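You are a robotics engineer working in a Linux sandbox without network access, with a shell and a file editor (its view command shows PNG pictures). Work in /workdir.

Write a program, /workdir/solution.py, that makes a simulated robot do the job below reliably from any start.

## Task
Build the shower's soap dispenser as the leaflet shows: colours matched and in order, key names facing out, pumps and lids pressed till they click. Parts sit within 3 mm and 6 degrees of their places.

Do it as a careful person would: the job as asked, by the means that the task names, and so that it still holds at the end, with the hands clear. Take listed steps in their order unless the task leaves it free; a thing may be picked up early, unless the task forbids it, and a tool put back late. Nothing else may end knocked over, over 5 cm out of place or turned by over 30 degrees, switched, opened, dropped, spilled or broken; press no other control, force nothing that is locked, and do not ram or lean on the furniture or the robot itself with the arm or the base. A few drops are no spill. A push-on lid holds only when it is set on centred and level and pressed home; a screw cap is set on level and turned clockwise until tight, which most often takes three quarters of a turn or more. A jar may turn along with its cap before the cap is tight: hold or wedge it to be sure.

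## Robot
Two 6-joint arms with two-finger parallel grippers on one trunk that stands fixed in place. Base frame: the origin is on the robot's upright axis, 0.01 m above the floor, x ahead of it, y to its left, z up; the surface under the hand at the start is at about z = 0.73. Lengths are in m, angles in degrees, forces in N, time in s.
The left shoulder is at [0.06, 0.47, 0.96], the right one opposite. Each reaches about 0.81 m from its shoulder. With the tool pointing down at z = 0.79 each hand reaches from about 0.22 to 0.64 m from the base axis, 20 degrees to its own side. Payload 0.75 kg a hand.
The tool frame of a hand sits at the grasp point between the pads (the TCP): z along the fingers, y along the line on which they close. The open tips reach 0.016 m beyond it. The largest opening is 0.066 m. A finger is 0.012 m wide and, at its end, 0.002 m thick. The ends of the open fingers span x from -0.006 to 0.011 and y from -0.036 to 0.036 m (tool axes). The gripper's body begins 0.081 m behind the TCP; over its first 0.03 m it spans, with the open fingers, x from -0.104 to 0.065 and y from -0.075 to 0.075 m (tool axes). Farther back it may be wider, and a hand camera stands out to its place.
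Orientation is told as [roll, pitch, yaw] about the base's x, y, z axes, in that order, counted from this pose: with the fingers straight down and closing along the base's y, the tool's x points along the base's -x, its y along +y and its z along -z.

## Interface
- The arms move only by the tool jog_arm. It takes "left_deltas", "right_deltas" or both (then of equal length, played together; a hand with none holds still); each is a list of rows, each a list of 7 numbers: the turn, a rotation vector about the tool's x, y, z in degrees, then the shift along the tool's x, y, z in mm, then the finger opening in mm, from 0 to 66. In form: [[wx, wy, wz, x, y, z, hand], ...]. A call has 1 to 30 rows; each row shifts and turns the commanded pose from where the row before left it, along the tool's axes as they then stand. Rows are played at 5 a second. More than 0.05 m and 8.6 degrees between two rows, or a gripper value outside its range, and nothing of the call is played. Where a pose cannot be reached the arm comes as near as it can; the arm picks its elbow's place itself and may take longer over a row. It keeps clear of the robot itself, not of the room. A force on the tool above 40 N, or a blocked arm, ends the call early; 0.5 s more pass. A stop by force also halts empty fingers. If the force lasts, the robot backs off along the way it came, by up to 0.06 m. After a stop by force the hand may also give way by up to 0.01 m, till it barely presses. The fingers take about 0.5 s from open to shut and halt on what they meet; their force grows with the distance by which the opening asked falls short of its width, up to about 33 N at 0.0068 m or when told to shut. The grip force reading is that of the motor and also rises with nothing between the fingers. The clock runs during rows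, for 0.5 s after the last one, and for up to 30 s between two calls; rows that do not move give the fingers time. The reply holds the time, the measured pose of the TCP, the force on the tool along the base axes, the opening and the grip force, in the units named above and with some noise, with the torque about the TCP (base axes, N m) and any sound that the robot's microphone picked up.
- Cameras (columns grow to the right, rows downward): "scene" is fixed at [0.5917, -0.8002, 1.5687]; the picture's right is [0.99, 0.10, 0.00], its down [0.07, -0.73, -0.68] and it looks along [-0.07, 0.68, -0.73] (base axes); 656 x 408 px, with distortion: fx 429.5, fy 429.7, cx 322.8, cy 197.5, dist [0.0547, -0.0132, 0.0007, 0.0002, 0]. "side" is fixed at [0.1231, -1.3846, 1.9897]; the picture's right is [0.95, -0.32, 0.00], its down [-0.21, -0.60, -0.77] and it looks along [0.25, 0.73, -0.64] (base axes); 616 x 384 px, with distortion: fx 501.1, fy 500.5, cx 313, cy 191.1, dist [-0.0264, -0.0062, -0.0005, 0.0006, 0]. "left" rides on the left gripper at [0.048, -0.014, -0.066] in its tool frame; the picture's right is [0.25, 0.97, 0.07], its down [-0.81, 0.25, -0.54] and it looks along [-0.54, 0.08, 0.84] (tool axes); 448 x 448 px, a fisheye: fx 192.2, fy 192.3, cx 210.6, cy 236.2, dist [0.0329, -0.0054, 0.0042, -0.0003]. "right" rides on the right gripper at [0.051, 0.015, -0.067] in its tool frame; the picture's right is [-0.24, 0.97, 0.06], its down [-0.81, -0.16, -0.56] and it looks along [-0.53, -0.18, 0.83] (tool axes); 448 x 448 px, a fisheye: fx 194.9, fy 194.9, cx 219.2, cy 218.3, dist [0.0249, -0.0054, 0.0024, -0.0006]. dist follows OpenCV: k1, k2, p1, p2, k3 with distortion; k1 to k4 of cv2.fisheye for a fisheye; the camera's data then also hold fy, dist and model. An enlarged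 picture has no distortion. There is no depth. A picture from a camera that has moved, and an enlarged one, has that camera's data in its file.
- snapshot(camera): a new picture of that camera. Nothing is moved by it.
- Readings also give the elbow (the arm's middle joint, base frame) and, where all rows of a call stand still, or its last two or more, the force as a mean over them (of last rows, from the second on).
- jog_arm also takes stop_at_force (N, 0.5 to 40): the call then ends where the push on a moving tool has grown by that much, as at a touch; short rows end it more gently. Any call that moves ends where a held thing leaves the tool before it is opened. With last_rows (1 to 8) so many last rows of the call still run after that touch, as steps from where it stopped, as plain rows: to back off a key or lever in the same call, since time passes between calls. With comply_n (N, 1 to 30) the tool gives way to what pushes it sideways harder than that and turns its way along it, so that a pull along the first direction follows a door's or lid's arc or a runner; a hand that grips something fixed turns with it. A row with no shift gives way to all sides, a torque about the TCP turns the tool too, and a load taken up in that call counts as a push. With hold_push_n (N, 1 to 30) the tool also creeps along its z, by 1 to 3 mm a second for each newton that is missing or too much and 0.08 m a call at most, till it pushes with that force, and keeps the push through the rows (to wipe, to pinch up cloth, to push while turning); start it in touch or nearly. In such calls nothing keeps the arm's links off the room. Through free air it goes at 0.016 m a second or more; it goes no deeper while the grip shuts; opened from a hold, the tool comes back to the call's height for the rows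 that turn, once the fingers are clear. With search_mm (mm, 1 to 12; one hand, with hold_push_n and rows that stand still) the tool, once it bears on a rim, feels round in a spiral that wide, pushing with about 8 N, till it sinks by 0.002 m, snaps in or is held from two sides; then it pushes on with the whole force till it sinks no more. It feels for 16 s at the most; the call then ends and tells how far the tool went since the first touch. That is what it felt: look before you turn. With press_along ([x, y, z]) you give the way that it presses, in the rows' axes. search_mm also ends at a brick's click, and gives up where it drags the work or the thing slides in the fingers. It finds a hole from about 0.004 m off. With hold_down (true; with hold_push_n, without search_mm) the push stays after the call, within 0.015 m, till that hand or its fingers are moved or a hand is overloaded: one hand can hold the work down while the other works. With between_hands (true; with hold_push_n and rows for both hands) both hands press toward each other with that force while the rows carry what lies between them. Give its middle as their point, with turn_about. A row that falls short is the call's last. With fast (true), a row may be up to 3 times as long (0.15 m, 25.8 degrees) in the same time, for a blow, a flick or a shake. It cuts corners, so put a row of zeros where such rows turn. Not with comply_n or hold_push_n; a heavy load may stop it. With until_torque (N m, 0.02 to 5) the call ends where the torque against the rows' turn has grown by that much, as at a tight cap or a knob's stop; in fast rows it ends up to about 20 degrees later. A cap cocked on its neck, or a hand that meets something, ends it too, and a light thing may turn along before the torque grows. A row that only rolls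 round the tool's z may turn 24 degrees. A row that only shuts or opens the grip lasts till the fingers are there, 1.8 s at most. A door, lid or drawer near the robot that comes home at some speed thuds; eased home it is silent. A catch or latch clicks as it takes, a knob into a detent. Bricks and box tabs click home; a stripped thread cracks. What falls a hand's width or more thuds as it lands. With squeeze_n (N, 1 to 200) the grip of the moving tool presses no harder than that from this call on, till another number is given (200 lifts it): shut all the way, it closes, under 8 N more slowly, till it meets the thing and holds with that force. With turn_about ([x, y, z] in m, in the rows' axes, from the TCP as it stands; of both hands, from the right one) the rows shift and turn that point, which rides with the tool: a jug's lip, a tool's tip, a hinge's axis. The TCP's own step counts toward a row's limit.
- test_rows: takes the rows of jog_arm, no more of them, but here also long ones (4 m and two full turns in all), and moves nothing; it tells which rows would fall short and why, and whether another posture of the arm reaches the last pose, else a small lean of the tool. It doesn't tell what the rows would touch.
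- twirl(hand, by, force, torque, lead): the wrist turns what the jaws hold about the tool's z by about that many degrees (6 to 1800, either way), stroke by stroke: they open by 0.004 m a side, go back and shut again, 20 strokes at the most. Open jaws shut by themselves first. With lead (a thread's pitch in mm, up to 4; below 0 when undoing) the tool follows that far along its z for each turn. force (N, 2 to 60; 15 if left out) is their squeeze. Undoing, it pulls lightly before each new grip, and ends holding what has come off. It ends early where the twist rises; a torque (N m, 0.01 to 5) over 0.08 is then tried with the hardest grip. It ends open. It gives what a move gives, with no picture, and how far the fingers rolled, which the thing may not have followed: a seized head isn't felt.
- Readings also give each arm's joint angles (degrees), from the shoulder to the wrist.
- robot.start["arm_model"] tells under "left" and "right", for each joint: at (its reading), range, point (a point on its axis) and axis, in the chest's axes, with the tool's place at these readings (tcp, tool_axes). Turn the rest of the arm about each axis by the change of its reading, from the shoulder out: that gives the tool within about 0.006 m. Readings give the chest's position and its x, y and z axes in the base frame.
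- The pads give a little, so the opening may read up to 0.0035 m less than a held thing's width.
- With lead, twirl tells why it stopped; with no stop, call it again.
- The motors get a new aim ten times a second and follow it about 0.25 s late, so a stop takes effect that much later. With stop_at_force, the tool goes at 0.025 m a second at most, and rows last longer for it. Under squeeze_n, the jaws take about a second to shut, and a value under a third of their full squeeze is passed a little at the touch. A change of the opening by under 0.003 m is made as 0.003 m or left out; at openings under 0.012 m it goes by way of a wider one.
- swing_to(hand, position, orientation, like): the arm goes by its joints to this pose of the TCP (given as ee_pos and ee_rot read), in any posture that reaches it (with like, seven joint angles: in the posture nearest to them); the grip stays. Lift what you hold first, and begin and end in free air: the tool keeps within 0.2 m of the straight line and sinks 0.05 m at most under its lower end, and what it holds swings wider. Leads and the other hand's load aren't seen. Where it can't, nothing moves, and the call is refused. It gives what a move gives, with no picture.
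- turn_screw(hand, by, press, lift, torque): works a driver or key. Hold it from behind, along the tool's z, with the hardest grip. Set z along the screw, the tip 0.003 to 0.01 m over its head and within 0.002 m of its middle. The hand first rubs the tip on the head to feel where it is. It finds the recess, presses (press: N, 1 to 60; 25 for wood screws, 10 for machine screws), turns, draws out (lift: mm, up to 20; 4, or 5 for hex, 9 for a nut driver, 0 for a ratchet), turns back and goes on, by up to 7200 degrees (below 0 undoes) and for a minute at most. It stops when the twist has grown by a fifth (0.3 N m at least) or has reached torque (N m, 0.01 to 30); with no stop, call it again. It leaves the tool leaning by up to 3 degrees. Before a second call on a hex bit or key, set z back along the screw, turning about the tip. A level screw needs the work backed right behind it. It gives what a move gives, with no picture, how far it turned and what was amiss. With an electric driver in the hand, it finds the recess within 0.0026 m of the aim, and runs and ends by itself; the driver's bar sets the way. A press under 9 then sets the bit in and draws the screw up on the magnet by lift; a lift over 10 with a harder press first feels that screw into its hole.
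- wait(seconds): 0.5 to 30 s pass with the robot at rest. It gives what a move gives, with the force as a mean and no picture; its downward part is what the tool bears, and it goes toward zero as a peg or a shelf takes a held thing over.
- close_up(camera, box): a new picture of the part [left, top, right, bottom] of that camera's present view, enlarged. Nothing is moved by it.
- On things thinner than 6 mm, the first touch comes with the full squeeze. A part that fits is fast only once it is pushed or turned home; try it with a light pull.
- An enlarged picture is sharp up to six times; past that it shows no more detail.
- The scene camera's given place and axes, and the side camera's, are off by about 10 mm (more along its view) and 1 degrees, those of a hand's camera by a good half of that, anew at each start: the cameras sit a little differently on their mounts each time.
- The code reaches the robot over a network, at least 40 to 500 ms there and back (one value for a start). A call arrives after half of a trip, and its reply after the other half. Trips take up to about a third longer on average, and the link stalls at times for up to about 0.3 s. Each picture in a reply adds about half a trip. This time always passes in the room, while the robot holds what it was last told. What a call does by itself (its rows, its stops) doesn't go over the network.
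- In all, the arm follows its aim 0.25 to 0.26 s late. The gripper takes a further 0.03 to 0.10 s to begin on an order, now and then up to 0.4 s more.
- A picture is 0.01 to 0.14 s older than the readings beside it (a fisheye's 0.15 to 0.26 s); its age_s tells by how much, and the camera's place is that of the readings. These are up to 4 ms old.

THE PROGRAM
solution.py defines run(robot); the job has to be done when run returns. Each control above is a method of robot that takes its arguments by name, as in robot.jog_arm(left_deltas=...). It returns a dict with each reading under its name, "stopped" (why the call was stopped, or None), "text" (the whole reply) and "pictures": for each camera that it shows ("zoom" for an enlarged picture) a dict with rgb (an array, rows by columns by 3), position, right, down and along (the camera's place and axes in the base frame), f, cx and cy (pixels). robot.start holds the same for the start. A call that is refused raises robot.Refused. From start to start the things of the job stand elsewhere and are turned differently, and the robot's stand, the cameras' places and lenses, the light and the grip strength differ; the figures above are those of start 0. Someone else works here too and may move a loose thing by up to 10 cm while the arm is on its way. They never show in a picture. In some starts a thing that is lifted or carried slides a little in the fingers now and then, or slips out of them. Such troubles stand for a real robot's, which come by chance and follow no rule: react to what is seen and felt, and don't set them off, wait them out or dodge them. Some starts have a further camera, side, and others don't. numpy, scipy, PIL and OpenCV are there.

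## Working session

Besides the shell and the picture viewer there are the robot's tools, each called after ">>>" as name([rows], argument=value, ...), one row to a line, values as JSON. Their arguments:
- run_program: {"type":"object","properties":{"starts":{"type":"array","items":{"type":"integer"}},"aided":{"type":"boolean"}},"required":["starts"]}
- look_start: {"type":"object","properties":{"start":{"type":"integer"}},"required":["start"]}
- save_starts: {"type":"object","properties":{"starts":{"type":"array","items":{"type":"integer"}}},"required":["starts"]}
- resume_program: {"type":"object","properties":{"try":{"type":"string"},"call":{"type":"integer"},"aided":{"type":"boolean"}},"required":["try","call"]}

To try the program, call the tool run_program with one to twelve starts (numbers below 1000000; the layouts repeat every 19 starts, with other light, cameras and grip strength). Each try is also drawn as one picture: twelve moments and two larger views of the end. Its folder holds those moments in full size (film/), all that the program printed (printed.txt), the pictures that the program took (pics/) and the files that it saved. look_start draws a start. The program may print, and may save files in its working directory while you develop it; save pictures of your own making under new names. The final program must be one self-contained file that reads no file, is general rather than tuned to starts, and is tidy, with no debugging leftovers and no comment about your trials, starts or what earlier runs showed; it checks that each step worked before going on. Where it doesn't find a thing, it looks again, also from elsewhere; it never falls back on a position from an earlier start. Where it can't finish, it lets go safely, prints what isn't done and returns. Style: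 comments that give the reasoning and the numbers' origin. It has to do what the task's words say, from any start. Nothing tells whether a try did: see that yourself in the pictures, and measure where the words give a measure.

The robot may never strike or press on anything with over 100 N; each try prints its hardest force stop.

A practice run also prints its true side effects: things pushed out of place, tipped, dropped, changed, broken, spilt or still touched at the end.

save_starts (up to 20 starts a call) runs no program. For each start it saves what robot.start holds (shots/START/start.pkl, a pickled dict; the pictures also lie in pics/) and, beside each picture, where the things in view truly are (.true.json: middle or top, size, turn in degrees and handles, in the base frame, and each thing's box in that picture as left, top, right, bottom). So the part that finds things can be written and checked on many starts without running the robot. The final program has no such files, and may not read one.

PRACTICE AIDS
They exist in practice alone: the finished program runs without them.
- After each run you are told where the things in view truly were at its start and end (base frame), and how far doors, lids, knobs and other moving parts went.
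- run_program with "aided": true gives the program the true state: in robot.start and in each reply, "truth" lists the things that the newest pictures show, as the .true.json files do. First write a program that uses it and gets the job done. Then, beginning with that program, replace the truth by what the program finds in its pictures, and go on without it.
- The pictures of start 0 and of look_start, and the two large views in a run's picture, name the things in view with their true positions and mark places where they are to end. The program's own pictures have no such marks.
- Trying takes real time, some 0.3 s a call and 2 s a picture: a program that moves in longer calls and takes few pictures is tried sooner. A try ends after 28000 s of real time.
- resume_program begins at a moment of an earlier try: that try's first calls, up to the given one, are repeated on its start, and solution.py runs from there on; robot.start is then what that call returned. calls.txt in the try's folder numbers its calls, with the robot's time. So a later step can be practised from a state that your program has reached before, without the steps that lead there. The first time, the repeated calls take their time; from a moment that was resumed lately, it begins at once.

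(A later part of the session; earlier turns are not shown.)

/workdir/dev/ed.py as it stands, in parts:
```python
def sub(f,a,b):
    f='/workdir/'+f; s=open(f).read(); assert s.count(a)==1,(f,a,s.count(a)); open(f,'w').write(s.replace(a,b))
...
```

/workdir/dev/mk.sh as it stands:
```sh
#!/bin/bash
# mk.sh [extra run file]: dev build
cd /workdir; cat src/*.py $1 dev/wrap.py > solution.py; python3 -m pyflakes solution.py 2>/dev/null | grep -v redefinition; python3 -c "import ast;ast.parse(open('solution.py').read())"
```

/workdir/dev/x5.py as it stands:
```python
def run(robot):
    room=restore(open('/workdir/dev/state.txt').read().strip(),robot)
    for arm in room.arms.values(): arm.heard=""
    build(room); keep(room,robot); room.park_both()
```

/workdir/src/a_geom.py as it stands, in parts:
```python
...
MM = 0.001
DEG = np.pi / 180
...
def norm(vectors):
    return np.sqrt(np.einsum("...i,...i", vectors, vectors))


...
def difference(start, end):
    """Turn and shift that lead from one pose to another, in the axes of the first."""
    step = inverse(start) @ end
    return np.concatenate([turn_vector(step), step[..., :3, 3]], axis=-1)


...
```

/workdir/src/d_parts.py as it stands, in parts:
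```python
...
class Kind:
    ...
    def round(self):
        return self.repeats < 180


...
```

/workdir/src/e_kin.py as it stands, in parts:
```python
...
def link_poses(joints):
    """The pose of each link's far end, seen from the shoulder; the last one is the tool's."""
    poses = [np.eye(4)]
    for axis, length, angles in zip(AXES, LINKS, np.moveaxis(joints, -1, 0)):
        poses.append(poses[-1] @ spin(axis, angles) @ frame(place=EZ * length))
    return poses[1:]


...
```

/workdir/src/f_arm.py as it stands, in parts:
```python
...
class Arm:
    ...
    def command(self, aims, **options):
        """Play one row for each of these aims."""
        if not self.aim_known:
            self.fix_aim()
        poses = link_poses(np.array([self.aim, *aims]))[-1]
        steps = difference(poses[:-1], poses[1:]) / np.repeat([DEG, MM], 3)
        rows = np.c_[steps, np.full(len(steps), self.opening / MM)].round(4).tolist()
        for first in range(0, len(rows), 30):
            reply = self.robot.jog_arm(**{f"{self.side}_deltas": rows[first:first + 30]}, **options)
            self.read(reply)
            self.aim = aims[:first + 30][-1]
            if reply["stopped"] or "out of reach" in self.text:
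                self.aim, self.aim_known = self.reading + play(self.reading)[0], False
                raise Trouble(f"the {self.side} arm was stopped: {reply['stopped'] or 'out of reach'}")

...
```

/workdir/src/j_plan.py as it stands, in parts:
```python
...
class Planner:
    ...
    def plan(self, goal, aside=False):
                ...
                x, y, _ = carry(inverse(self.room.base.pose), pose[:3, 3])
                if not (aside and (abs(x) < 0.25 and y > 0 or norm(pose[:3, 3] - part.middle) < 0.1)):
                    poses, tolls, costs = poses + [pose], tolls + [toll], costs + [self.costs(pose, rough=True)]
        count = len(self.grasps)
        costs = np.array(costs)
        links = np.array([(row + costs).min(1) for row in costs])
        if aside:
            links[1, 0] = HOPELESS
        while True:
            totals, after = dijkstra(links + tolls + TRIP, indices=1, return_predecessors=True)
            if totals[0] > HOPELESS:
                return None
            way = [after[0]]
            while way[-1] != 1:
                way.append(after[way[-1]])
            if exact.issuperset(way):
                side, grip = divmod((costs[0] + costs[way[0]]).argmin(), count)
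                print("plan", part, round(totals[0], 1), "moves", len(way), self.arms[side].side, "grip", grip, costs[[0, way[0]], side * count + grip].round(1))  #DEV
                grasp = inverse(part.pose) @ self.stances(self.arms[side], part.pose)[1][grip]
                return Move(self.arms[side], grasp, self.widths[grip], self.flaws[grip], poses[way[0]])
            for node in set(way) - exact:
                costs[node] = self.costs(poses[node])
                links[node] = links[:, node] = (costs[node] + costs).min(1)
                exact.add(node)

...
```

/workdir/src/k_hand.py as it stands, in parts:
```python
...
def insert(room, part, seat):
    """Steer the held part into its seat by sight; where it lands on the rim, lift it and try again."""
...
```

```bash
cd /workdir && cat runs/023_start5/out.txt | cut -c1-190; ls runs/023_start5 | grep -v jpg
```

```text
128 plan grey pump 5.2 moves 1 right grip 30 [1.  2.1]
131 grey pump found [ 0.5  0.2 -0.   1.1  1.5  0.9] 0.91
136 grip [0.2 0.1 0.4] [ 0.1  0.3 -0.3  1.1  0.1  1.2] -1.6
143 look [ 0.3 -0.2  0.   0.5 -0.3 45.1] moved [ 0.1 -0.  -0.1 -0.1  0.2  0.4] drift [-0.1 -0.8 -0.4] [0.81, 0.89] 0.92
147 look [ 0.3  0.1 -0.   1.1 -0.4 20.2] moved [ 0.1 -0.1 -0.1 -0.1  0.2  0.3] drift [-0.1  0.2  0.3] [0.85, 0.86] 0.9
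153   over [ 0.2  0.1  0.2  0.1 -0.  18.6]
154   lower [-0.3 -0.1 -0.2  0.9 -0.5 15. ] [-4.1 -5.6  4.7]
155   lower [ 0.1 -0.2  0.3 -0.2  0.5 11.3] [1.  1.7 1.3]
156   lower [-0.2 -0.2  0.   0.5 -0.4  1.2] [-6.4 -6.4  5.1]
157   lower [-0.1 -0.4 -0.3  0.5 -0.5  1.2] [-5.3 -7.2  7.1]
158   press 8 [-6.3 -3.7 14.7] [ 478.3 -137.   765.4] 
159   press 12 [-8.6 -6.4 21.6] [ 478.3 -137.1  765.3] 
160 TEXT heard: snap
160   press 16 [-9.1 -3.7 24.4] [ 478.1 -137.3  764.2] heard: snap
165 look [ 0.1 -0.6 -0.   0.3  0.2 -0. ] moved [ 0.4 -0.1  0.  -0.5  0.1  0.1] drift [-0.2 -0.7  0.2] [0.87, 0.83] 0.92
165 seated grey pump True [ 0.1 -0.6 -0.   0.3  0.2 -0. ]
165 plan grey strainer 7.0 moves 2 right grip 36 [2.5 0.4]
173 grey strainer found [ 0.   0.1 -0.   0.7  0.6  0.2] 0.84
179 grip [ 1.2 -0.6 -0.9] [-0.2 -0.1 -0.1 -0.9  0.4  1. ] -1.2
182 in hand [0.84 0.83 0.84 0.84 0.85 0.84 0.86] [ -0.   -0.  -16.7   0.   -0.    0. ]
182 plan grey strainer 4.4 moves 2 right grip 36 [0.  0.3]
185 in hand [0.81 0.86 0.82 0.84 0.83 0.84 0.82] [-0.   0.1 -4.6 -0.1 -0.   0.1]
187   lower [-0.1  0.   0.1 -0.2  0.6  1.3] [-0.2 -1.4  2.9]
188   lower [ 0.1 -0.   0.1 -0.3  0.8  1.2] [-2.8 -0.9  8.1]
191 plan grey pump 5.7 moves 1 left grip 30 [1.2 2.5]
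197 grey pump found [ 0.1  0.2 -0.  -0.7  1.4 -0.7] 0.9
200 grip [-0.3  0.6  0.3] [-0.1 -0.3  0.3 -1.   0.2  0.1] -1.3
208 look [ 0.3 -0.  -0.   1.8  1.7 45.8] moved [-0.1 -0.   0.1  0.2  0.1 -0. ] drift [0.4 0.6 0.2] [0.85, 0.91] 0.89
211 look [ 0.4  0.4  0.   0.5  0.5 20.6] moved [-0.  -0.  -0.   0.2 -0.1 -0.1] drift [-0.1 -0.1 -0.1] [0.87, 0.87] 0.89
213   over [-0.1  0.2  0.4  0.1 -0.3 19. ]
214   lower [ 0.  -0.   0.1 -0.2  0.4 10. ] [-4.3  8.4  2.7]
215   lower [-0.1  0.2  0.1 -0.6 -0.4  1.2] [-7.  11.1  6.5]
216   lower [-0.3  0.3  0.  -0.7 -0.4  1.1] [-1.6  2.8  5.4]
217   press 8 [-3.1  3.5 15.2] [461.7  12.8 765.1] 
218   press 12 [-1.5 -0.6 18. ] [461.9  12.8 765.1] 
219 TEXT heard: snap
219   press 16 [-3.6  2.8 21.4] [461.7  13.2 763.7] heard: snap
224 look [ 0.4  0.3 -0.  -0.1  0.4 -0. ] moved [-0.6  0.9 -0.  -0.6  0.2  0.3] drift [-0.1  0.2  0.3] [0.86, 0.87] 0.87
224 seated grey pump True [ 0.4  0.3 -0.  -0.1  0.4 -0. ]
224 plan grey pump 3.9 moves 1 left grip 31 [0.3 1.6]
231 grey pump found [-0.  -0.2 -0.   0.4  1.1  1.5] 0.9
234 grip [ 0.1  0.5 -0.2] [ 0.   0.  -0.   0.4  0.7 -0.2] -1.3
241 look [ 0.4  0.3 -0.   0.8  3.8 44.1] moved [ 0.1  0.1 -0.1  0.3  0.   0.1] drift [ 0.6  0.1 -0.4] [0.87, 0.88] 0.9
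244 look [-0.4  0.1 -0.   1.2 -0.2 22.3] moved [-0.  -0.3  0.1  0.   0.1  0.2] drift [0.2 0.1 0.2] [0.88, 0.87] 0.89
248   over [-0.2  0.2  0.1 -0.4  0.  17.9]
249   lower [-0.1  0.  -0.3 -0.  -0.2 12.4] [-4.9  7.5  2. ]
250   lower [-0.   0.2 -0.   0.1 -0.1 11.4] [-3.9  6.8  2.7]
251   lower [-0.1  0.1  0.1 -0.  -0.6  1.1] [-3.9  9.3  4.5]
252   lower [-0.1  0.1  0.2 -0.2 -0.6  1. ] [ 1.3 -0.6  3.5]
253   press 8 [ 0.3  1.4 12. ] [469.8 -62.3 765. ] 
254   press 12 [ 1.1 -1.6 14. ] [469.7 -62.3 764.9] 
255   press 16 [ 3.2 -5.7 18.1] [469.5 -62.2 764.7] 
256 TEXT heard: snap
256   press 20 [ 1.2 -2.5 18.4] [469.5 -61.9 763.9] heard: snap
261 look [ 0.1 -0.1 -0.   0.   0.2 -0. ] moved [-0.2  0.6 -0.  -0.3  0.1  0.2] drift [-0.3 -0.   0. ] [0.87, 0.87] 0.92
261 seated grey pump True [ 0.1 -0.1 -0.   0.   0.2 -0. ]
261 plan blue valve 2.2 moves 1 right grip 1 [0.  0.1]
268 blue valve found [-0.  -0.1  0.  -0.2  1.1  4.2] 0.88
273 grip [ 0.5  0.2 -0.1] [ 0.  -0.6 -0.2  0.2 -0.3  0.5] -1.2
281 look [-0.5  0.6 -0.   1.3 -1.  43.9] moved [ 0.6  0.6  0.1 -1.2  0.3  2.3] drift [0.7 0.4 0.5] [0.79, 0.79] 0.94
285 look [-0.1 -0.2  0.   0.8 -0.2 14. ] moved [ 0.6  0.9  0.1 -0.9  0.4  2. ] drift [-0.1 -0.2 -0. ] [0.84, 0.81] 0.93
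286   over [-0.1 -0.1  0.1 -0.4 -0.1 10.8]
287   lower [ 0.1  0.3  0.  -1.   0.   4.2] [-2.9 -2.5  1.5]
288   lower [-0.   0.2  0.1 -0.7  0.   0.5] [-1.4 -0.7  4.5]
292 look [ 0.1  0.8  0.  -0.9  0.2  0.2] moved [-0.4  0.4  0.  -0.1  0.  -0.3] drift [0.1 0.1 0.1] [0.85, 0.81] 0.93
292 seated blue valve False [ 0.1  0.8  0.  -0.9  0.2  0.2]
292 plan blue valve 2.5 moves 1 right grip 33 [0.4 0.1]
298 blue valve found [ 0.1 -0.1 -0.  -1.   0.6  1.8] 0.86
303 grip [-0.2  0.2 -0.9] [ 0.3 -0.  -0.2  2.6  0.2  1.7] -1.2
310 look [-1.   0.4  0.   0.7  1.3 41.2] moved [ 0.5  0.5 -0.3 -0.3  0.3  2.2] drift [0.5 0.2 0.4] [0.7, 0.73] 0.91
313 look [ 0.5  0.5 -0.   1.  -0.3 13.3] moved [ 0.4  0.6 -0.2 -0.3  0.3  2.4] drift [-0.1 -0.2 -0. ] [0.71, 0.74] 0.92
319   over [ 0.2  0.1 -0.2  0.3  0.9 12.6]
320   lower [-0.1 -0.2  0.3 -0.5 -0.7  2.8] [1.  1.9 2.7]
321   lower [ 0.1 -0.3  0.3  0.7  0.  -0.1] [-5.1 -6.1  3.5]
325 look [-0.2 -0.1 -0.   0.3  0.  -0. ] moved [-0.3  0.2  0.  -0.4 -0.1  0.1] drift [0.2 0.1 0.3] [0.83, 0.73] 0.92
325 seated blue valve False [-0.2 -0.1 -0.   0.3  0.  -0. ]
325 plan blue valve 2.8 moves 1 left grip 33 [0.4 0.4]
331 blue valve found [-0.1  0.1  0.   0.   1.7  2.6] 0.85
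336 grip [ 0.4  0.2 -0. ] [ 0.2  0.3 -0.1  0.8 -0.6 -0.1] -1.5
343 look [-1.4  0.  -0.  -1.9  0.1 44.6] moved [ 0.3 -1.4 -0.1 -0.8  0.   1.5] drift [ 0.8 -0.1  0.2] [0.76, 0.6] 0.9
346 look [ 2.4  0.3 -0.  -0.6  0.9 12.6] moved [ 0.2  1.2 -0.1 -0.9  0.   2.1] drift [ 0.1 -0.1 -0. ] [0.79, 0.77] 0.92
351   over [ 0.  -0.2  0.1 -0.  -0.4 10.8]
352   lower [-0.4  0.2 -0.  -0.3 -1.2  7.7] [-2.7  3.3  5.3]
358   over [ 0.1  0.3  0.1 -0.2  0.3 10.3]
359   lower [ 0.3 -0.3  0.1 -0.6  0.5  2.8] [-2.8  3.4  1.4]
360   lower [ 0.1 -0.2 -0.  -0.5 -0.1 -0.5] [ 0.5 -1.6  2.3]
364 look [ 0.2  0.1 -0.  -0.6 -0.   0. ] moved [-0.   0.3  0.   0.   0.1  0.5] drift [-0.1  0.1  0.1] [0.74, 0.69] 0.9
364 seated blue valve False [ 0.2  0.1 -0.  -0.6 -0.   0. ]
364 plan green key 2.7 moves 1 left grip 142 [0.4 0.3]
367 REFUSED jog_arm row 9 steps farther than a row can; nothing moved
367 calls 367 wall 421 in calls 401 cpu 21 clock 862 MB 194
calls.txt
film
film.png
log.pkl
out.txt
pics
printed.txt
solution.py
state_128.z
state_165.z
state_224.z
state_261.z
state_292.z
state_325.z
state_364.z
```

```bash
cd /workdir && head -3 runs/023_start5/calls.txt | cut -c1-150; tail -5 runs/023_start5/calls.txt | cut -c1-150; cat dev/ed.py; cat dev/v5.py; cat dev/v3.py dev/v4.py
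```

```text
1 0.9 s swing_to
2 7.6 s jog_arm
3 10.8 s jog_arm
362 849.4 s jog_arm
363 849.5 s close_up
364 849.6 s close_up
365 857.1 s jog_arm
366 862.3 s jog_arm
def sub(f,a,b):
    f='/workdir/'+f; s=open(f).read(); assert s.count(a)==1,(f,a,s.count(a)); open(f,'w').write(s.replace(a,b))
def span(f,a,b,new):
    """replace from the start of a to the start of b (None: the end)"""
    f='/workdir/'+f; s=open(f).read(); assert s.count(a)==1,(f,a,s.count(a)); i=s.index(a); j=s.index(b,i+1) if b else len(s); open(f,'w').write(s[:i]+new+s[j:])
# v5.py run out [width] patterns... : pack debug pictures
import sys,glob,cv2,numpy as np
d,out,h=sys.argv[1:4]; h=int(h); fs=sorted({f for p in sys.argv[4:] for f in glob.glob(f'/workdir/runs/{d}/d*{p}*.[jp][pn]g')})
rows=[[]]; W=1800
for f in fs:
    im=cv2.imread(f); im=cv2.resize(im,(im.shape[1]*h//im.shape[0],h),interpolation=cv2.INTER_AREA)[:,:W].copy(); cv2.putText(im,f.split('/')[-1][1:-4],(3,14),0,.5,(0,255,255),1)
    if sum(i.shape[1] for i in rows[-1])+im.shape[1]>W: rows.append([])
    rows[-1].append(im)
rows=[np.hstack(r) for r in rows if r]; W=max(r.shape[1] for r in rows)
cv2.imwrite(f'/workdir/pics/{out}.png',np.vstack([np.pad(r,((0,0),(0,W-r.shape[1]),(0,0))) for r in rows])); print(len(fs),len(rows))
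# v3.py run out cols n n n : sheet of the pictures of these calls
from replay import *
d,out,cols=sys.argv[1:4]; idx=[int(v) for v in sys.argv[4:]]
ims={}
for i,(n,k,r) in enumerate(records('runs/'+d)):
    if i in idx and isinstance(r,dict) and r['pictures']: ims[i]=(list(thaw(r)['pictures'].values())[0]['rgb'],k.get('camera'))
idx=[i for i in idx if i in ims]
sheet([ims[i][0] for i in idx],'pics/'+out+'.png',int(cols),[(i,ims[i][1]) for i in idx],size=(480,380))
# v4.py run first last : texts of calls
from replay import *
d=sys.argv[1]; a,b=map(int,sys.argv[2:4])
for i,(n,k,r) in enumerate(records('runs/'+d)):
    if a<=i<=b:
        kk={x:(v if 'deltas' not in x else (len(v),np.round(v[0],1).tolist(),np.round(np.sum(v,0)[:6],1).tolist())) for x,v in k.items()}
        if isinstance(r,str): print(i,n,kk,r); continue
        side='left' if 'left_deltas' in k or k.get('hand')=='left' else 'right'
        extra=[l for l in r['text'].split('\n') if l and not l.startswith(('left_','right_','chest','clock'))] if n not in('close_up','snapshot') else ''
        print(i,n,kk,*([r[side+'_'+x] for x in ('joint angles','wrist_force','grip_width','grip_force')] if side+'_ee_pos' in r else []),extra)
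```

```bash
cd /workdir && cat > dev/go.sh <<'E'
#!/bin/bash
echo /workdir/runs/$1/state_$2.z > /workdir/dev/state.txt; ls /workdir/runs/$1/state_$2.z; /workdir/dev/mk.sh ${3:-dev/x5.py}
E
chmod +x dev/go.sh
cat > /tmp/e.py <<'E'
import sys; sys.path.insert(0,'dev')
from ed import *
sub('src/f_arm.py','''        poses = link_poses(np.array([self.aim, *aims]))[-1]
        steps = difference(poses[:-1], poses[1:]) / np.repeat([DEG, MM], 3)
        rows = np.c_[steps, np.full(len(steps), self.opening / MM)].round(4).tolist()
''','''        while True:
            poses = link_poses(np.array([self.aim, *aims]))[-1]
            steps = difference(poses[:-1], poses[1:]) / np.repeat([DEG, MM], 3)
            long = np.flatnonzero((norm(steps[:, :3]) > 8.4) | (norm(steps[:, 3:]) > 49))     # the limits of a row
            if not len(long):
                break
            aims = np.insert(aims, long, (np.array([self.aim, *aims])[long] + np.array(aims)[long]) / 2, axis=0)
        rows = np.c_[steps, np.full(len(steps), self.opening / MM)].round(4).tolist()
''')
E
python3 /tmp/e.py; dev/go.sh 023_start5 364
```

```text
/workdir/runs/023_start5/state_364.z
```

>>> resume_program(try="023_start5", call=364, aided=true)

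```text
start 5: the program crashed; ended at 1912 s after 555 calls; force stops 0; side effects: station lid1 is still touched; picture: runs/024_start5/film.png
truly, at the start (base frame, m): check valve middle [0.653, -0.195, 0.746], turned 71.0 degrees; green push key middle [0.639, 0.208, 0.753], turned -112.0 degrees; green soap tank middle [0.557, 0.016, 0.779], turned -36.0 degrees; filling strainer middle [0.446, 0.178, 0.752], turned -45.0 degrees; check valve middle [0.358, -0.35, 0.746], turned 84.0 degrees; orange push key middle [0.605, -0.476, 0.753], turned 63.0 degrees; orange soap tank middle [0.339, 0.161, 0.779], turned 83.0 degrees; filling strainer middle [0.61, -0.049, 0.752], turned -67.0 degrees; check valve middle [0.516, 0.139, 0.746], turned -59.0 degrees; purple push key middle [0.492, -0.533, 0.753], turned 121.0 degrees; purple soap tank middle [0.497, 0.388, 0.779], turned -78.0 degrees; filling strainer middle [0.614, -0.142, 0.752], turned 172.0 degrees; lock bar middle [0.33, -0.012, 0.741], turned -115.0 degrees; soap pump middle [0.287, 0.293, 0.753], turned -121.0 degrees; green tank lid middle [0.412, -0.49, 0.748], turned 169.0 degrees; soap pump middle [0.435, -0.43, 0.753], turned 170.0 degrees
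truly, at the end (base frame, m): check valve middle [0.462, 0.009, 0.819], turned 87.0 degrees; green push key middle [0.423, 0.005, 0.793], turned -84.0 degrees; green soap tank middle [0.463, 0.01, 0.85], turned -41.0 degrees; filling strainer middle [0.462, 0.009, 0.892], turned -120.0 degrees; check valve middle [0.477, -0.142, 0.819], turned 140.0 degrees; orange push key middle [0.431, -0.07, 0.793], turned -84.0 degrees; orange soap tank middle [0.469, -0.066, 0.85], turned 93.0 degrees; filling strainer middle [0.478, -0.142, 0.892], turned -131.0 degrees; check valve middle [0.47, -0.066, 0.819], turned -32.0 degrees; purple push key middle [0.439, -0.146, 0.793], turned -85.0 degrees; purple soap tank middle [0.478, -0.142, 0.85], turned -31.0 degrees; filling strainer middle [0.469, -0.066, 0.892], turned 178.0 degrees; lock bar middle [0.33, -0.012, 0.741], turned -115.0 degrees; soap pump middle [0.47, -0.066, 0.791], turned 165.0 degrees; green tank lid middle [0.465, 0.011, 0.917], turned -54.0 degrees; soap pump middle [0.477, -0.142, 0.791], turned 166.0 degrees
calls 919 wall 871 in calls 834 cpu 38 clock 1912 MB 193
Traceback (most recent call last):
  File "solution.py", line 1953, in run
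    try: _run(r)
         ~~~~^^^
  File "solution.py", line 1901, in run
    build(room); keep(room,robot); room.park_both()
    ~~~~~^^^^^^
  File "solution.py", line 1897, in build
    bring(room, part, seat)
    ~~~~~^^^^^^^^^^^^^^^^^^
  File "solution.py", line 1878, in bring
    (seat_part if move.goal is seat else set_down)(room, part, move.goal)
    ~~~~~~~~~~~~~~~~~~~~~~~~~~~~~~~~~~~~~~~~~~~~~~^^^^^^^^^^^^^^^^^^^^^^^
  File "solution.py", line 1838, in seat_part
    insert(room, part, seat)
    ~~~~~~^^^^^^^^^^^^^^^^^^
  File "solution.py", line 1831, in insert
    raise Trouble(f"the {part} does not go into its seat")
<run_path>.Trouble: the green lid does not go into its seat
```

```bash
cd /workdir && cat runs/024_start5/out.txt | cut -c1-150 | sed 's/drift \[[^]]*\]//; s/  */ /g' | awk '!/ lower /{print; next} {print}' | head -260
```

```text
364 plan green key 2.7 moves 1 left grip 142 [0.4 0.3]
369 green key found [ 0.3 -0. 0.1 -0.6 0.2 1.1] 0.87
374 grip [ 0.6 -0.6 0.4] [ 0.1 0.3 0.2 0.5 -0.8 0.6] -0.9
381 look [ 1.2 0.2 -0.1 -2.8 -3.9 43.1] moved [ 0.2 -1.3 0.1 0.1 0.1 -0.3] [0.85, 0.82] 0.87
384 look [ 0.1 -0.2 -0.7 1.5 -0.5 16.4] moved [ 0.3 -1.6 0.6 0.3 0. -0.5] [0.85, 0.78] 0.84
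388 over [ 0.1 -0.2 0.1 0.1 -0.1 11.6]
389 lower [ 0.3 -0.2 0.1 1.2 0.1 9.8] [-9. 11.8 6.1]
392 over [ 0.1 -0.2 -0.1 -0.4 -0.1 10.7]
393 lower [ 0.1 -0.1 0.1 0.9 1.3 9.3] [-9.3 13.5 7.7]
400 over [-0.1 0.2 -0. 1.1 -0.3 11.8]
401 lower [ 0.1 -0.2 -0. 0.1 0.6 4.3] [ 1.2 -1.8 3.4]
402 lower [ 0.1 -0.3 -0.2 0.4 0.3 1.7] [0.1 1. 5.9]
406 look [ 0.6 -0.1 0.2 0.2 -0.2 1. ] moved [ 0.3 -0.4 0.4 -0.7 0.1 -0.7] [0.85, 0.84] 0.87
406 seated green key False [ 0.6 -0.1 0.2 0.2 -0.2 1. ]
406 plan orange key 2.9 moves 1 right grip 72 [0.2 0.7]
412 orange key found [0.3 0. 0.3 1.6 0.4 1.8] 0.73
419 grip [ 0.1 -0.8 0.1] [-0.1 -0.2 0.1 0.7 -1.2 2.6] -0.9
427 look [ 2.1 0.3 0.1 -2.4 0.2 44.6] moved [ 0.1 2.1 -0. 1. 0.6 -0.6] [0.32, 0.45] 0.85
427 in hand [0.37 0.91 0.91 0.91 0.91 0.91 0.91] [11. 0.7 -3.6 -0.8 2.6 -6.3]
432 look [ 0.5 -0.2 -0. -0.5 0.6 14.1] moved [-0.2 0.4 0.1 -0.2 -0. 0.3] [0.86, 0.84] 0.85
437 over [ 0.3 0. -0.2 -0.1 -0. 11.4]
438 lower [ 0.4 0.3 -0.3 -1. 1.3 9.7] [-3.8 -3.7 4.8]
445 over [ 0.3 0. -0. -0.6 -0.2 10.8]
446 lower [ 0. -0.2 -0.2 0.5 0. 4.1] [0.3 1. 1.4]
447 lower [-0. -0.1 -0.2 0.3 0.1 1.7] [-2.4 -0.2 6.3]
451 look [ 1.6 -0.1 0.6 0.1 0.1 0.9] moved [ 0.2 -1.6 0.8 -0.6 0.2 -0.8] [0.82, 0.85] 0.83
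451 seated orange key False [ 1.6 -0.1 0.6 0.1 0.1 0.9]
451 plan purple key 3.2 moves 1 right grip 75 [0.3 0.9]
458 purple key found [-0.1 0. 0.2 1.2 -1.3 1.4] 0.84
463 grip [0.1 0.3 0.8] [-0. 0.7 -0.3 0.8 0.7 2.9] -0.9
471 look [-4.4 1.5 -0. -1.2 -0.6 44.9] moved [ 1.1 -4.4 0.8 0.1 -0.6 -1.2] [0.7, 0.64] 0.93
474 look [ 3.2 -1.3 0.6 0.6 2.9 12.7] moved [ 0.3 -1. -0.3 0.7 0.6 -0.6] [0.81, 0.69] 0.91
480 over [ 0. 0. 0.2 -0.3 0.3 11.5]
481 lower [ 0.1 -0. 0.1 -0.1 -0.8 6.6] [0.7 0.6 2.5]
482 lower [ 0. -0.3 -0.1 -0. -0.7 3.4] [-4.7 -4.9 2.4]
483 lower [ 0.1 -0.3 -0. 0.2 -0.3 2.3] [-3.9 -1.3 9.1]
487 look [ 0. 0.5 -0. -0.4 -0.5 0.8] moved [ 0.7 0.1 0. -0.2 0.3 -1.6] [0.84, 0.79] 0.89
487 seated purple key False [ 0. 0.5 -0. -0.4 -0.5 0.8]
487 plan green tank 3.8 moves 1 left grip 33 [1.1 0.6]
493 green tank found [ 0.4 0.3 0. -0.3 0.6 0.5] 0.92
498 grip [-0.2 -0.1 0.3] [ 0.1 0.3 -0. -0.7 0.1 0.1] -0.9
504 look [-0.4 0. -0. -2.4 1.3 43.9] moved [ 1.3 -0.3 1.5 -0.5 -0.3 -0.5] [0.78, 0.87] 0.87
507 look [ 0.1 0.1 -0. -0.5 0.8 31. ] moved [ 0.7 -0.2 0.8 -0.7 -0.2 -0.4] [0.82, 0.84] 0.87
514 over [ 0.1 0.1 0.1 0.3 -1.3 14.7]
515 lower [-0.1 0. 0.1 0.5 -0.3 6.9] [ 0.8 -2. 1.5]
516 lower [-0.1 0.1 -0.1 -0.3 -1. 5.7] [ 1.3 -0.2 2.7]
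517 lower [ 0.1 -0.1 -0.1 0.7 -0.9 0.5] [ 0.4 -0.1 3.9]
521 look [-0.1 -0.1 0. 0.3 -0.1 0.3] moved [-0.2 0.1 -0. -0.3 1. -0.3] [0.87, 0.85] 0.86
521 seated green tank False [-0.1 -0.1 0. 0.3 -0.1 0.3]
521 plan purple tank 3.7 moves 1 left grip 31 [1. 0.7]
527 purple tank found [ 0.9 -0.2 0. 1.1 1.1 1.6] 0.86
531 grip [ 0. -0.2 0.3] [ 0.2 0.1 -0.4 -0.3 -0.6 0.3] -1.9
538 look [ 0. 0.8 -0. -0.8 4.9 43.9] moved [ 0.4 -0.5 -0.6 -0.1 0.2 -0.3] [0.78, 0.8] 0.86
547 look [ 1.3 -0.4 0. 0.9 5.1 21.6] moved [ 0.4 -0.6 -0.4 -0.3 0.1 -1. ] [0.81, 0.86] 0.91
561 over [1. 0. 0.1 0.6 2.6 8.8]
562 lower [ 0.6 -0.3 -0.2 0.7 2.7 1. ] [ 6.1 -8.7 -1.9]
563 lower [-0. -0.3 -0. 0.1 -0.2 0.3] [ 1.9 -0.4 3.8]
567 look [ 0.4 -0. 0. -0. -0.1 0.2] moved [ 0.1 0.5 1. 0.3 -0.1 -0.1] [0.85, 0.88] 0.93
567 seated purple tank False [ 0.4 -0. 0. -0. -0.1 0.2]
567 plan orange tank 3.3 moves 1 right grip 33 [1. 0.3]
574 orange tank found [ 1.3 2.2 0. -0.8 2.7 -0.1] 0.9
586 grip [0.7 0.4 0.8] [-0.1 0.7 0.2 5. 0.8 4.3] -0.9
594 look [-0.8 1.1 0. 0. -2.6 43.8] moved [-0.3 1. 0.3 1.4 0.2 0.2] [0.86, 0.74] 0.86
597 look [-0.2 0.1 -0. 0.6 0.3 29.5] moved [-0.4 1.1 0.4 1.3 0.1 0.2] [0.89, 0.69] 0.87
598 over [-0.3 -0.1 0.4 0.4 -0.3 13.3]
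599 lower [ 0.1 -0. 0.1 0.2 -0.3 5.1] [-0.1 0. 1.8]
600 lower [ 0.3 0.1 0.1 -0.1 1. -0.1] [-1. -0.5 4.1]
604 look [ 0.1 0. -0. -0.2 0.6 -0. ] moved [-0.3 -0.1 -0. -0.1 -0.2 0. ] [0.89, 0.77] 0.9
604 seated orange tank False [ 0.1 0. -0. -0.2 0.6 -0. ]
604 plan grey strainer 2.4 moves 1 left grip 34 [0.2 0.1]
610 grey strainer found [ 0.1 0.3 -0. 0.4 0.6 1.1] 0.89
616 grip [0.2 0.8 0.2] [-0. -0.1 0. -0. 1.3 0.1] -1.2
623 look [-0. 0.2 0. -1.8 -1.9 45.4] moved [-0.3 -0. -0.3 0.1 0. 0.2] [0.79, 0.83] 0.9
626 look [-0.1 0.1 0. -0.6 0.2 24.4] moved [-0.2 0. -0.2 0.1 0. 0.2] [0.76, 0.83] 0.91
627 over [-0.1 -0.1 -0. -0.3 0. 12.3]
628 lower [-0. 0.1 -0.1 -1. 0.6 3.8] [ 1.5 -1.4 2.8]
629 lower [ 0.1 -0. -0.1 -0.2 -0.1 0.1] [ 1.4 -1.2 3. ]
633 look [-0. 0.1 0. -0.1 -0.1 0. ] moved [ 0. 0.1 -0. -0.1 0. -0.1] [0.86, 0.8] 0.93
633 seated grey strainer False [-0. 0.1 0. -0.1 -0.1 0. ]
633 plan grey strainer 2.6 moves 1 right grip 34 [0.5 0.1]
638 grey strainer found [0. 0.7 0. 0.3 1.4 0.3] 0.89
647 grip [6.5 1.6 4.8] [-0.3 0.6 0.2 7.9 1.2 6.4] -1.2
654 look [-0.3 1.5 -0. -2.4 1.9 38.7] moved [-1. 0.8 -0.9 0.1 0.6 0.2] [0.77, 0.84] 0.92
657 look [ 0. 0.1 0. 0.7 1.3 26.8] moved [-1.3 0.8 -1.4 0.1 0.6 0.2] [0.8, 0.85] 0.92
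662 over [-0.1 -0.1 -0.2 0. 0.1 11.3]
663 lower [ 0.2 -0.1 -0.2 -0.4 1. 5.4] [-0.2 1.4 2.6]
664 lower [ 0. 0.2 -0.2 -1.9 0.4 3.3] [-1.3 -1.1 1.6]
665 lower [ 0. -0.1 -0.1 -0.1 0.8 0.3] [-0.6 0.6 3. ]
669 look [-0.1 -0.1 0. -0.4 1.3 -0.1] moved [-0.1 -0.1 -2.7 -0.1 -0.2 -0.3] [0.83, 0.84] 0.96
669 seated grey strainer False [-0.1 -0.1 0. -0.4 1.3 -0.1]
669 plan grey strainer 2.0 moves 1 right grip 0 [0. 0.]
675 grey strainer found [-0.2 0.1 -0. -0. 0.5 0.4] 0.86
680 grip [0.1 0.4 0.3] [-0.2 -0.4 -0. -0.4 0.3 1.2] -1.2
687 look [-0. -0.2 -0. 0.1 -0.1 44.4] moved [ 0. 0. -0. 0.2 0.5 -0.2] [0.84, 0.84] 0.94
691 look [ 0.1 0.3 -0. -1. 0.4 23.3] moved [0.1 0. 0. 0.1 0.5 0. ] [0.84, 0.85] 0.93
698 over [ 0.1 -0. 0.1 -1.6 -0.2 11.4]
699 lower [ 0.2 0. 0.1 -0.6 -0.1 6.8] [0.2 0.9 1.4]
700 lower [ 0.1 -0. 0. 0. -0.4 4.5] [0.8 1.7 1.5]
701 lower [ 0.2 0. -0. 0.5 0. 0.2] [-2.4 -0.4 3.5]
702 lower [ 0.3 0.2 -0.1 -0.5 1.7 0.5] [-7.7 -5.4 -0.6]
706 look [ 0.1 -0. -0. 0.1 1.1 -0. ] moved [-0.3 0.2 0. -0.7 -0.4 -0.5] [0.86, 0.79] 0.94
706 seated grey strainer False [ 0.1 -0. -0. 0.1 1.1 -0. ]
706 plan orange lid 2.4 moves 1 right grip 35 [0.1 0.3]
711 orange lid found [0.1 0.2 0. 0.7 1. 0.2] 0.92
716 grip [-0.7 0.4 0.1] [ 0.3 0. -0.2 -0.6 0.6 0.4] -1.3
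722 look [-0.5 -1. -0. 3.3 -0.4 50.4] moved [ 0.2 0.1 -0. 0.1 0.3 -0.4] [0.89, 0.88] 0.89
726 look [ 0.2 0.5 0. -0.6 -0.2 30.9] moved [ 0.2 0.1 -0. 0. 0.3 -0.4] [0.88, 0.84] 0.92
729 over [-0.1 0. -0. -0.2 0.3 15.2]
730 lower [ 0.1 -0.2 0.3 0.9 0.5 9.7] [1.1 1.2 6.6]
731 lower [-0.2 0.2 0.4 0.3 -1.1 6.3] [0. 0.2 1.7]
732 lower [-0.1 -0.4 0.2 1. -0.2 2.5] [7.6 7.4 1.7]
733 press 8 [ 2. -0.5 5.5] [468.3 -61.8 883.8] 
734 press 12 [ 6.8 5.3 10.5] [468.2 -61.9 883.9] 
735 press 16 [ 6. 5.5 14.6] [468.1 -61.9 883.9] 
736 press 20 [ 7.5 6. 16.1] [468. -62.3 883.8] 
737 press 24 [ 3.5 2.1 17.9] [467.3 -62.8 883.9] 
738 TEXT heard: snap
738 press 28 [ 6. 5.1 21.9] [467.6 -63.6 881.7] heard: snap
743 look [ 0.1 0.1 0. -0.3 0.4 1.1] moved [ 0.2 -0. 0. 1.4 1.9 1.2] [0.91, 0.89] 0.93
743 seated orange lid True [ 0.1 0.1 0. -0.3 0.4 1.1]
743 plan green lid 3.1 moves 1 right grip 34 [0.5 0.6]
748 green lid found [-0.1 0.1 0. 0.8 0.8 0.8] 0.94
752 grip [ 0.2 0.3 -0.2] [-0.1 0.1 -0.3 1.4 -0.6 1. ] -1.3
759 look [ 0.1 -0.3 0. 0. 0.2 47. ] moved [ 0.4 0.1 1.1 0.2 0.3 -0.2] [0.82, 0.9] 0.9
763 look [-0.1 0.1 -0. 0.2 -1.1 31.4] moved [ 0.1 0.1 0.1 0.1 0.4 -0.2] [0.83, 0.9] 0.91
770 over [-0.9 -0.1 0.1 -0.4 -2.1 19.8]
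771 lower [-0.7 0.2 -0.1 -1.4 -2.4 13.8] [-1.5 -1.2 0. ]
772 lower [-0.9 -0. -0.1 0.4 -3.1 13.1] [-1.9 -3.7 5.3]
779 over [-1. -0.4 0.1 0.8 -2.9 20.1]
780 lower [-0.9 0.2 0.1 -0.7 -2.6 14.5] [1.9 1.8 2.4]
781 lower [-0.3 0. 0.1 0.2 -1.3 11.2] [-4.5 -7.5 0.7]
782 lower [-0.6 -0.2 -0. -0.2 -2.8 11.8] [1.8 2.2 2.1]
790 over [-1.1 -0. -0. -0.5 -2.7 19.1]
791 lower [0.3 0.2 0.1 0.2 0.4 7.9] [-7.9 -8.9 -1.1]
792 lower [-1. -0. -0.1 0.5 -3. 8.8] [6. 8.3 3.1]
795 look [ 3.8 1.2 0. -0.9 -1.2 20.9] moved [-0.7 4.3 -0. 0.5 0.5 -0.1] [0.79, 0.89] 0.92
805 over [-1. 0.1 -0.1 -0.6 -2.8 19.5]
806 lower [-0.8 -0.1 0.4 1. -2.9 13.7] [0.7 0.7 2.3]
807 lower [-0.9 -0.1 0.4 1. -3.4 13.6] [2.9 2.8 4.3]
815 over [-1. 0.2 0. -0.9 -3.1 21. ]
816 lower [-0.3 -0.3 -0. 0.6 -1.4 13.1] [-6. -8.7 1. ]
817 lower [-0.8 -0.2 -0.1 0.5 -3.1 13.5] [-3. -2.5 3.9]
825 over [-0.1 0.1 0.3 1.1 -0.1 14.7]
826 lower [-0.8 0. 0. -0.3 -2.9 14.1] [0.6 0.8 2. ]
829 look [-0.8 0.1 0. -0.8 -5.1 24.9] moved [-0.7 4.7 -0.1 0.6 0.5 -0.1] [0.85, 0.84] 0.91
839 over [-0.9 -0. -0.1 0. -2.4 19.8]
840 lower [-0.9 -0.1 0. 1.3 -3.7 13.7] [0.3 1. 2.2]
841 lower [-0.9 -0.1 0.1 1.3 -4.2 13.2] [-0.2 0.5 5.6]
849 over [-1.2 0.1 0.1 -0.6 -3.3 21.1]
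850 lower [-0.9 0.1 0.1 1.1 -3.4 13.1] [3. 1.3 3.2]
851 lower [-0.6 -0.2 0.2 1. -2.5 12.8] [1. 2.5 3.7]
859 over [-0.9 0.1 0.1 -0.8 -2. 19.5]
860 lower [-0.6 0. 0. -0.3 -2.1 13.2] [-0.5 -2.5 2.4]
861 lower [-1. -0.2 0. 0.8 -3.3 12.6] [1.7 0.4 3.7]
864 look [ 2.2 0.8 0. 0.8 -2.7 21.6] moved [-0.8 7.7 0.6 0.8 0.5 -0. ] [0.84, 0.86] 0.92
874 over [-0.3 -0.1 0.1 0.2 -0.3 17.2]
875 lower [-0.6 -0.2 0.1 0.6 -2.3 14. ] [-0.7 -1.5 3. ]
879 over [-0.2 0.4 0.5 -0. -0. 15.9]
880 lower [-0.5 -0.1 0.2 0. -2. 13.5] [ 0. -0.4 3.1]
888 over [-0.3 0.4 0.2 -1.1 -1.5 19.2]
889 lower [-0.9 0. 0. 0.2 -2.7 13.8] [-0.4 1. 3.9]
892 look [-0.3 0.4 0. -0.1 -2.2 20.1] moved [-0.8 8. 0.5 0.8 0.4 0. ] [0.85, 0.88] 0.93
903 over [-1. -0.1 -0.1 -0.7 -2.6 19.7]
904 lower [-0.9 0.3 0.1 0.2 -3. 13.2] [3.1 3.5 5.4]
905 lower [-0.6 -0. 0.1 0.9 -1.9 12.5] [1.6 0.6 2.7]
909 over [-0.2 -0. -0. 0. -0.4 15.1]
910 lower [-0.9 -0. -0.1 -0.4 -2.9 13.2] [-0.2 1.4 3.9]
917 over [-0.5 -0.1 0.2 1.1 -1.5 16.8]
918 lower [-0.9 -0.1 0.1 0.5 -3.6 12.3] [1.5 2.9 6.3]
919 calls 919 wall 871 in calls 834 cpu 38 clock 1912 MB 193
```

```bash
cd /workdir && cat dev/st.py dev/replay.py | head -90
```

```text
from replay import *
import time
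load_all(globals())
class R:
    def snapshot(s,camera): return s.start
    def close_up(s,camera,box): return dict(pictures=dict(zoom=s.start['pictures'][camera]))
def run_dir(st): return sorted(glob.glob(f'/workdir/runs/02[0-2]_start{st}'))[-1]
def seen(st):
    f=sorted(glob.glob(f'/workdir/runs/02[01]_start{st}/state_*v.z'))[-1]; d=os.path.dirname(f); n=int(f.split('_')[-1][:-3])
    r=Pool(d,n-3,n+50); room,views=restore(f,r); room.order=None; return room,views
def surveyed(st):
    f=sorted(f for f in glob.glob(f'/workdir/runs/02[0-2]_start{st}/state_*.z') if f[-3]!='v')[-1]
    return restore(f,R())
"""replay a recorded run offline: from replay import *; robot=Replay(dir)"""
import os
os.environ.update(OMP_NUM_THREADS="1",OPENBLAS_NUM_THREADS="1")
import pickle,cv2,numpy as np,glob,os,sys
from util import sheet,save
def records(d):
    f=open(d+'/log.pkl','rb')
    while True:
        try: yield pickle.load(f)
        except (EOFError,pickle.UnpicklingError): return
def thaw(r):
    if isinstance(r,dict): r=dict(r,pictures={c:dict(p,rgb=cv2.imdecode(p['rgb'],1)) for c,p in r['pictures'].items()})
    return r
class End(BaseException): pass
class Replay:
    class Refused(Exception): pass
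    def __init__(s,d,stop=None):
        s.it=records(d); s.start=thaw(next(s.it)[2]); s.n=0; s.stop=stop; s.truth=s.start.get('truth'); s.clock=0
    def __getattr__(s,name):
        if name.startswith('__'): raise AttributeError(name)
        def call(**kw):
            if s.n==s.stop: raise End('stop')
            try: n,k,r=next(s.it)
            except StopIteration: raise End('end of log')
            s.n+=1
            if n!=name or k.get('camera')!=kw.get('camera'): raise End(f'diverged at {s.n}: {name} {kw.get("camera")} vs {n} {k.get("camera")}')
            if isinstance(r,str): raise s.Refused(r)
            s.truth=r.get('truth') or s.truth; s.clock=r.get('clock',s.clock)
            return thaw(r)
        return call
def source(): return ''.join(open(f).read() for f in sorted(glob.glob('/workdir/src/*.py')))
def load_src(g,text=None):
    p='/tmp/src_%d.py'%os.getpid(); text=text or source(); open(p,'w').write(text); exec(compile(text,p,'exec'),g)
def draw(view,ss,up=1):
    im=cv2.resize(view.rgb,None,fx=up,fy=up,interpolation=cv2.INTER_CUBIC)
    for s in ss:
        if s.view is not view: continue
        s.search(4); e,w=s.misfit(0)
        for p,k in zip(s.pixels,w): cv2.circle(im,tuple(int(v) for v in np.round(((p+.5)*up-.5)*16)),14,(0,255,0) if k>.2 else (255,0,0),-1,cv2.LINE_AA,4)
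    return im
np.set_printoptions(suppress=True,linewidth=200,legacy='1.25')
def load_all(g):
    """src with keep/restore from the wrapper"""
    w=open('/workdir/dev/wrap.py').read(); load_src(g,source()+w[:w.index('_run = run')])
class Pool:
    """answers pictures from a log by the nearest box (arms stand still)"""
    class Refused(Exception): pass
    def __init__(s,d,first,last=10**6):
        s.pics=[(i,k,r) for i,(n,k,r) in enumerate(records(d)) if first<=i<=last and n in('close_up','snapshot')]; s.n=0
    def close_up(s,camera,box):
        c=[(abs(np.subtract(k['box'],box)).sum(),i,r) for i,k,r in s.pics if k['camera']==camera and 'box' in k]
        if c and min(c)[0]<.8*(box[2]-box[0]): return thaw(min(c)[2])
        r=[r for i,k,r in s.pics if k['camera']==camera and 'box' not in k][-1]
        return dict(pictures=dict(zoom=thaw(r)['pictures'][camera]))
    def get(s,room,n):
        i,k,r=next(p for p in s.pics if p[0]==n); return room.lens(k['camera'],list(thaw(r)['pictures'].values())[0])
def load_run(g,d):
    """the run's own code, muted, and its replay"""
    src=open(f'/workdir/runs/{d}/solution.py').read(); load_src(g,src[:src.index('_run = run')])
    g['_rec']=r=Replay('/workdir/runs/'+d); os.chdir('/tmp'); g['show']=g['keep']=g['print']=lambda *a,**k:0
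    return r
import builtins; P=builtins.print
```

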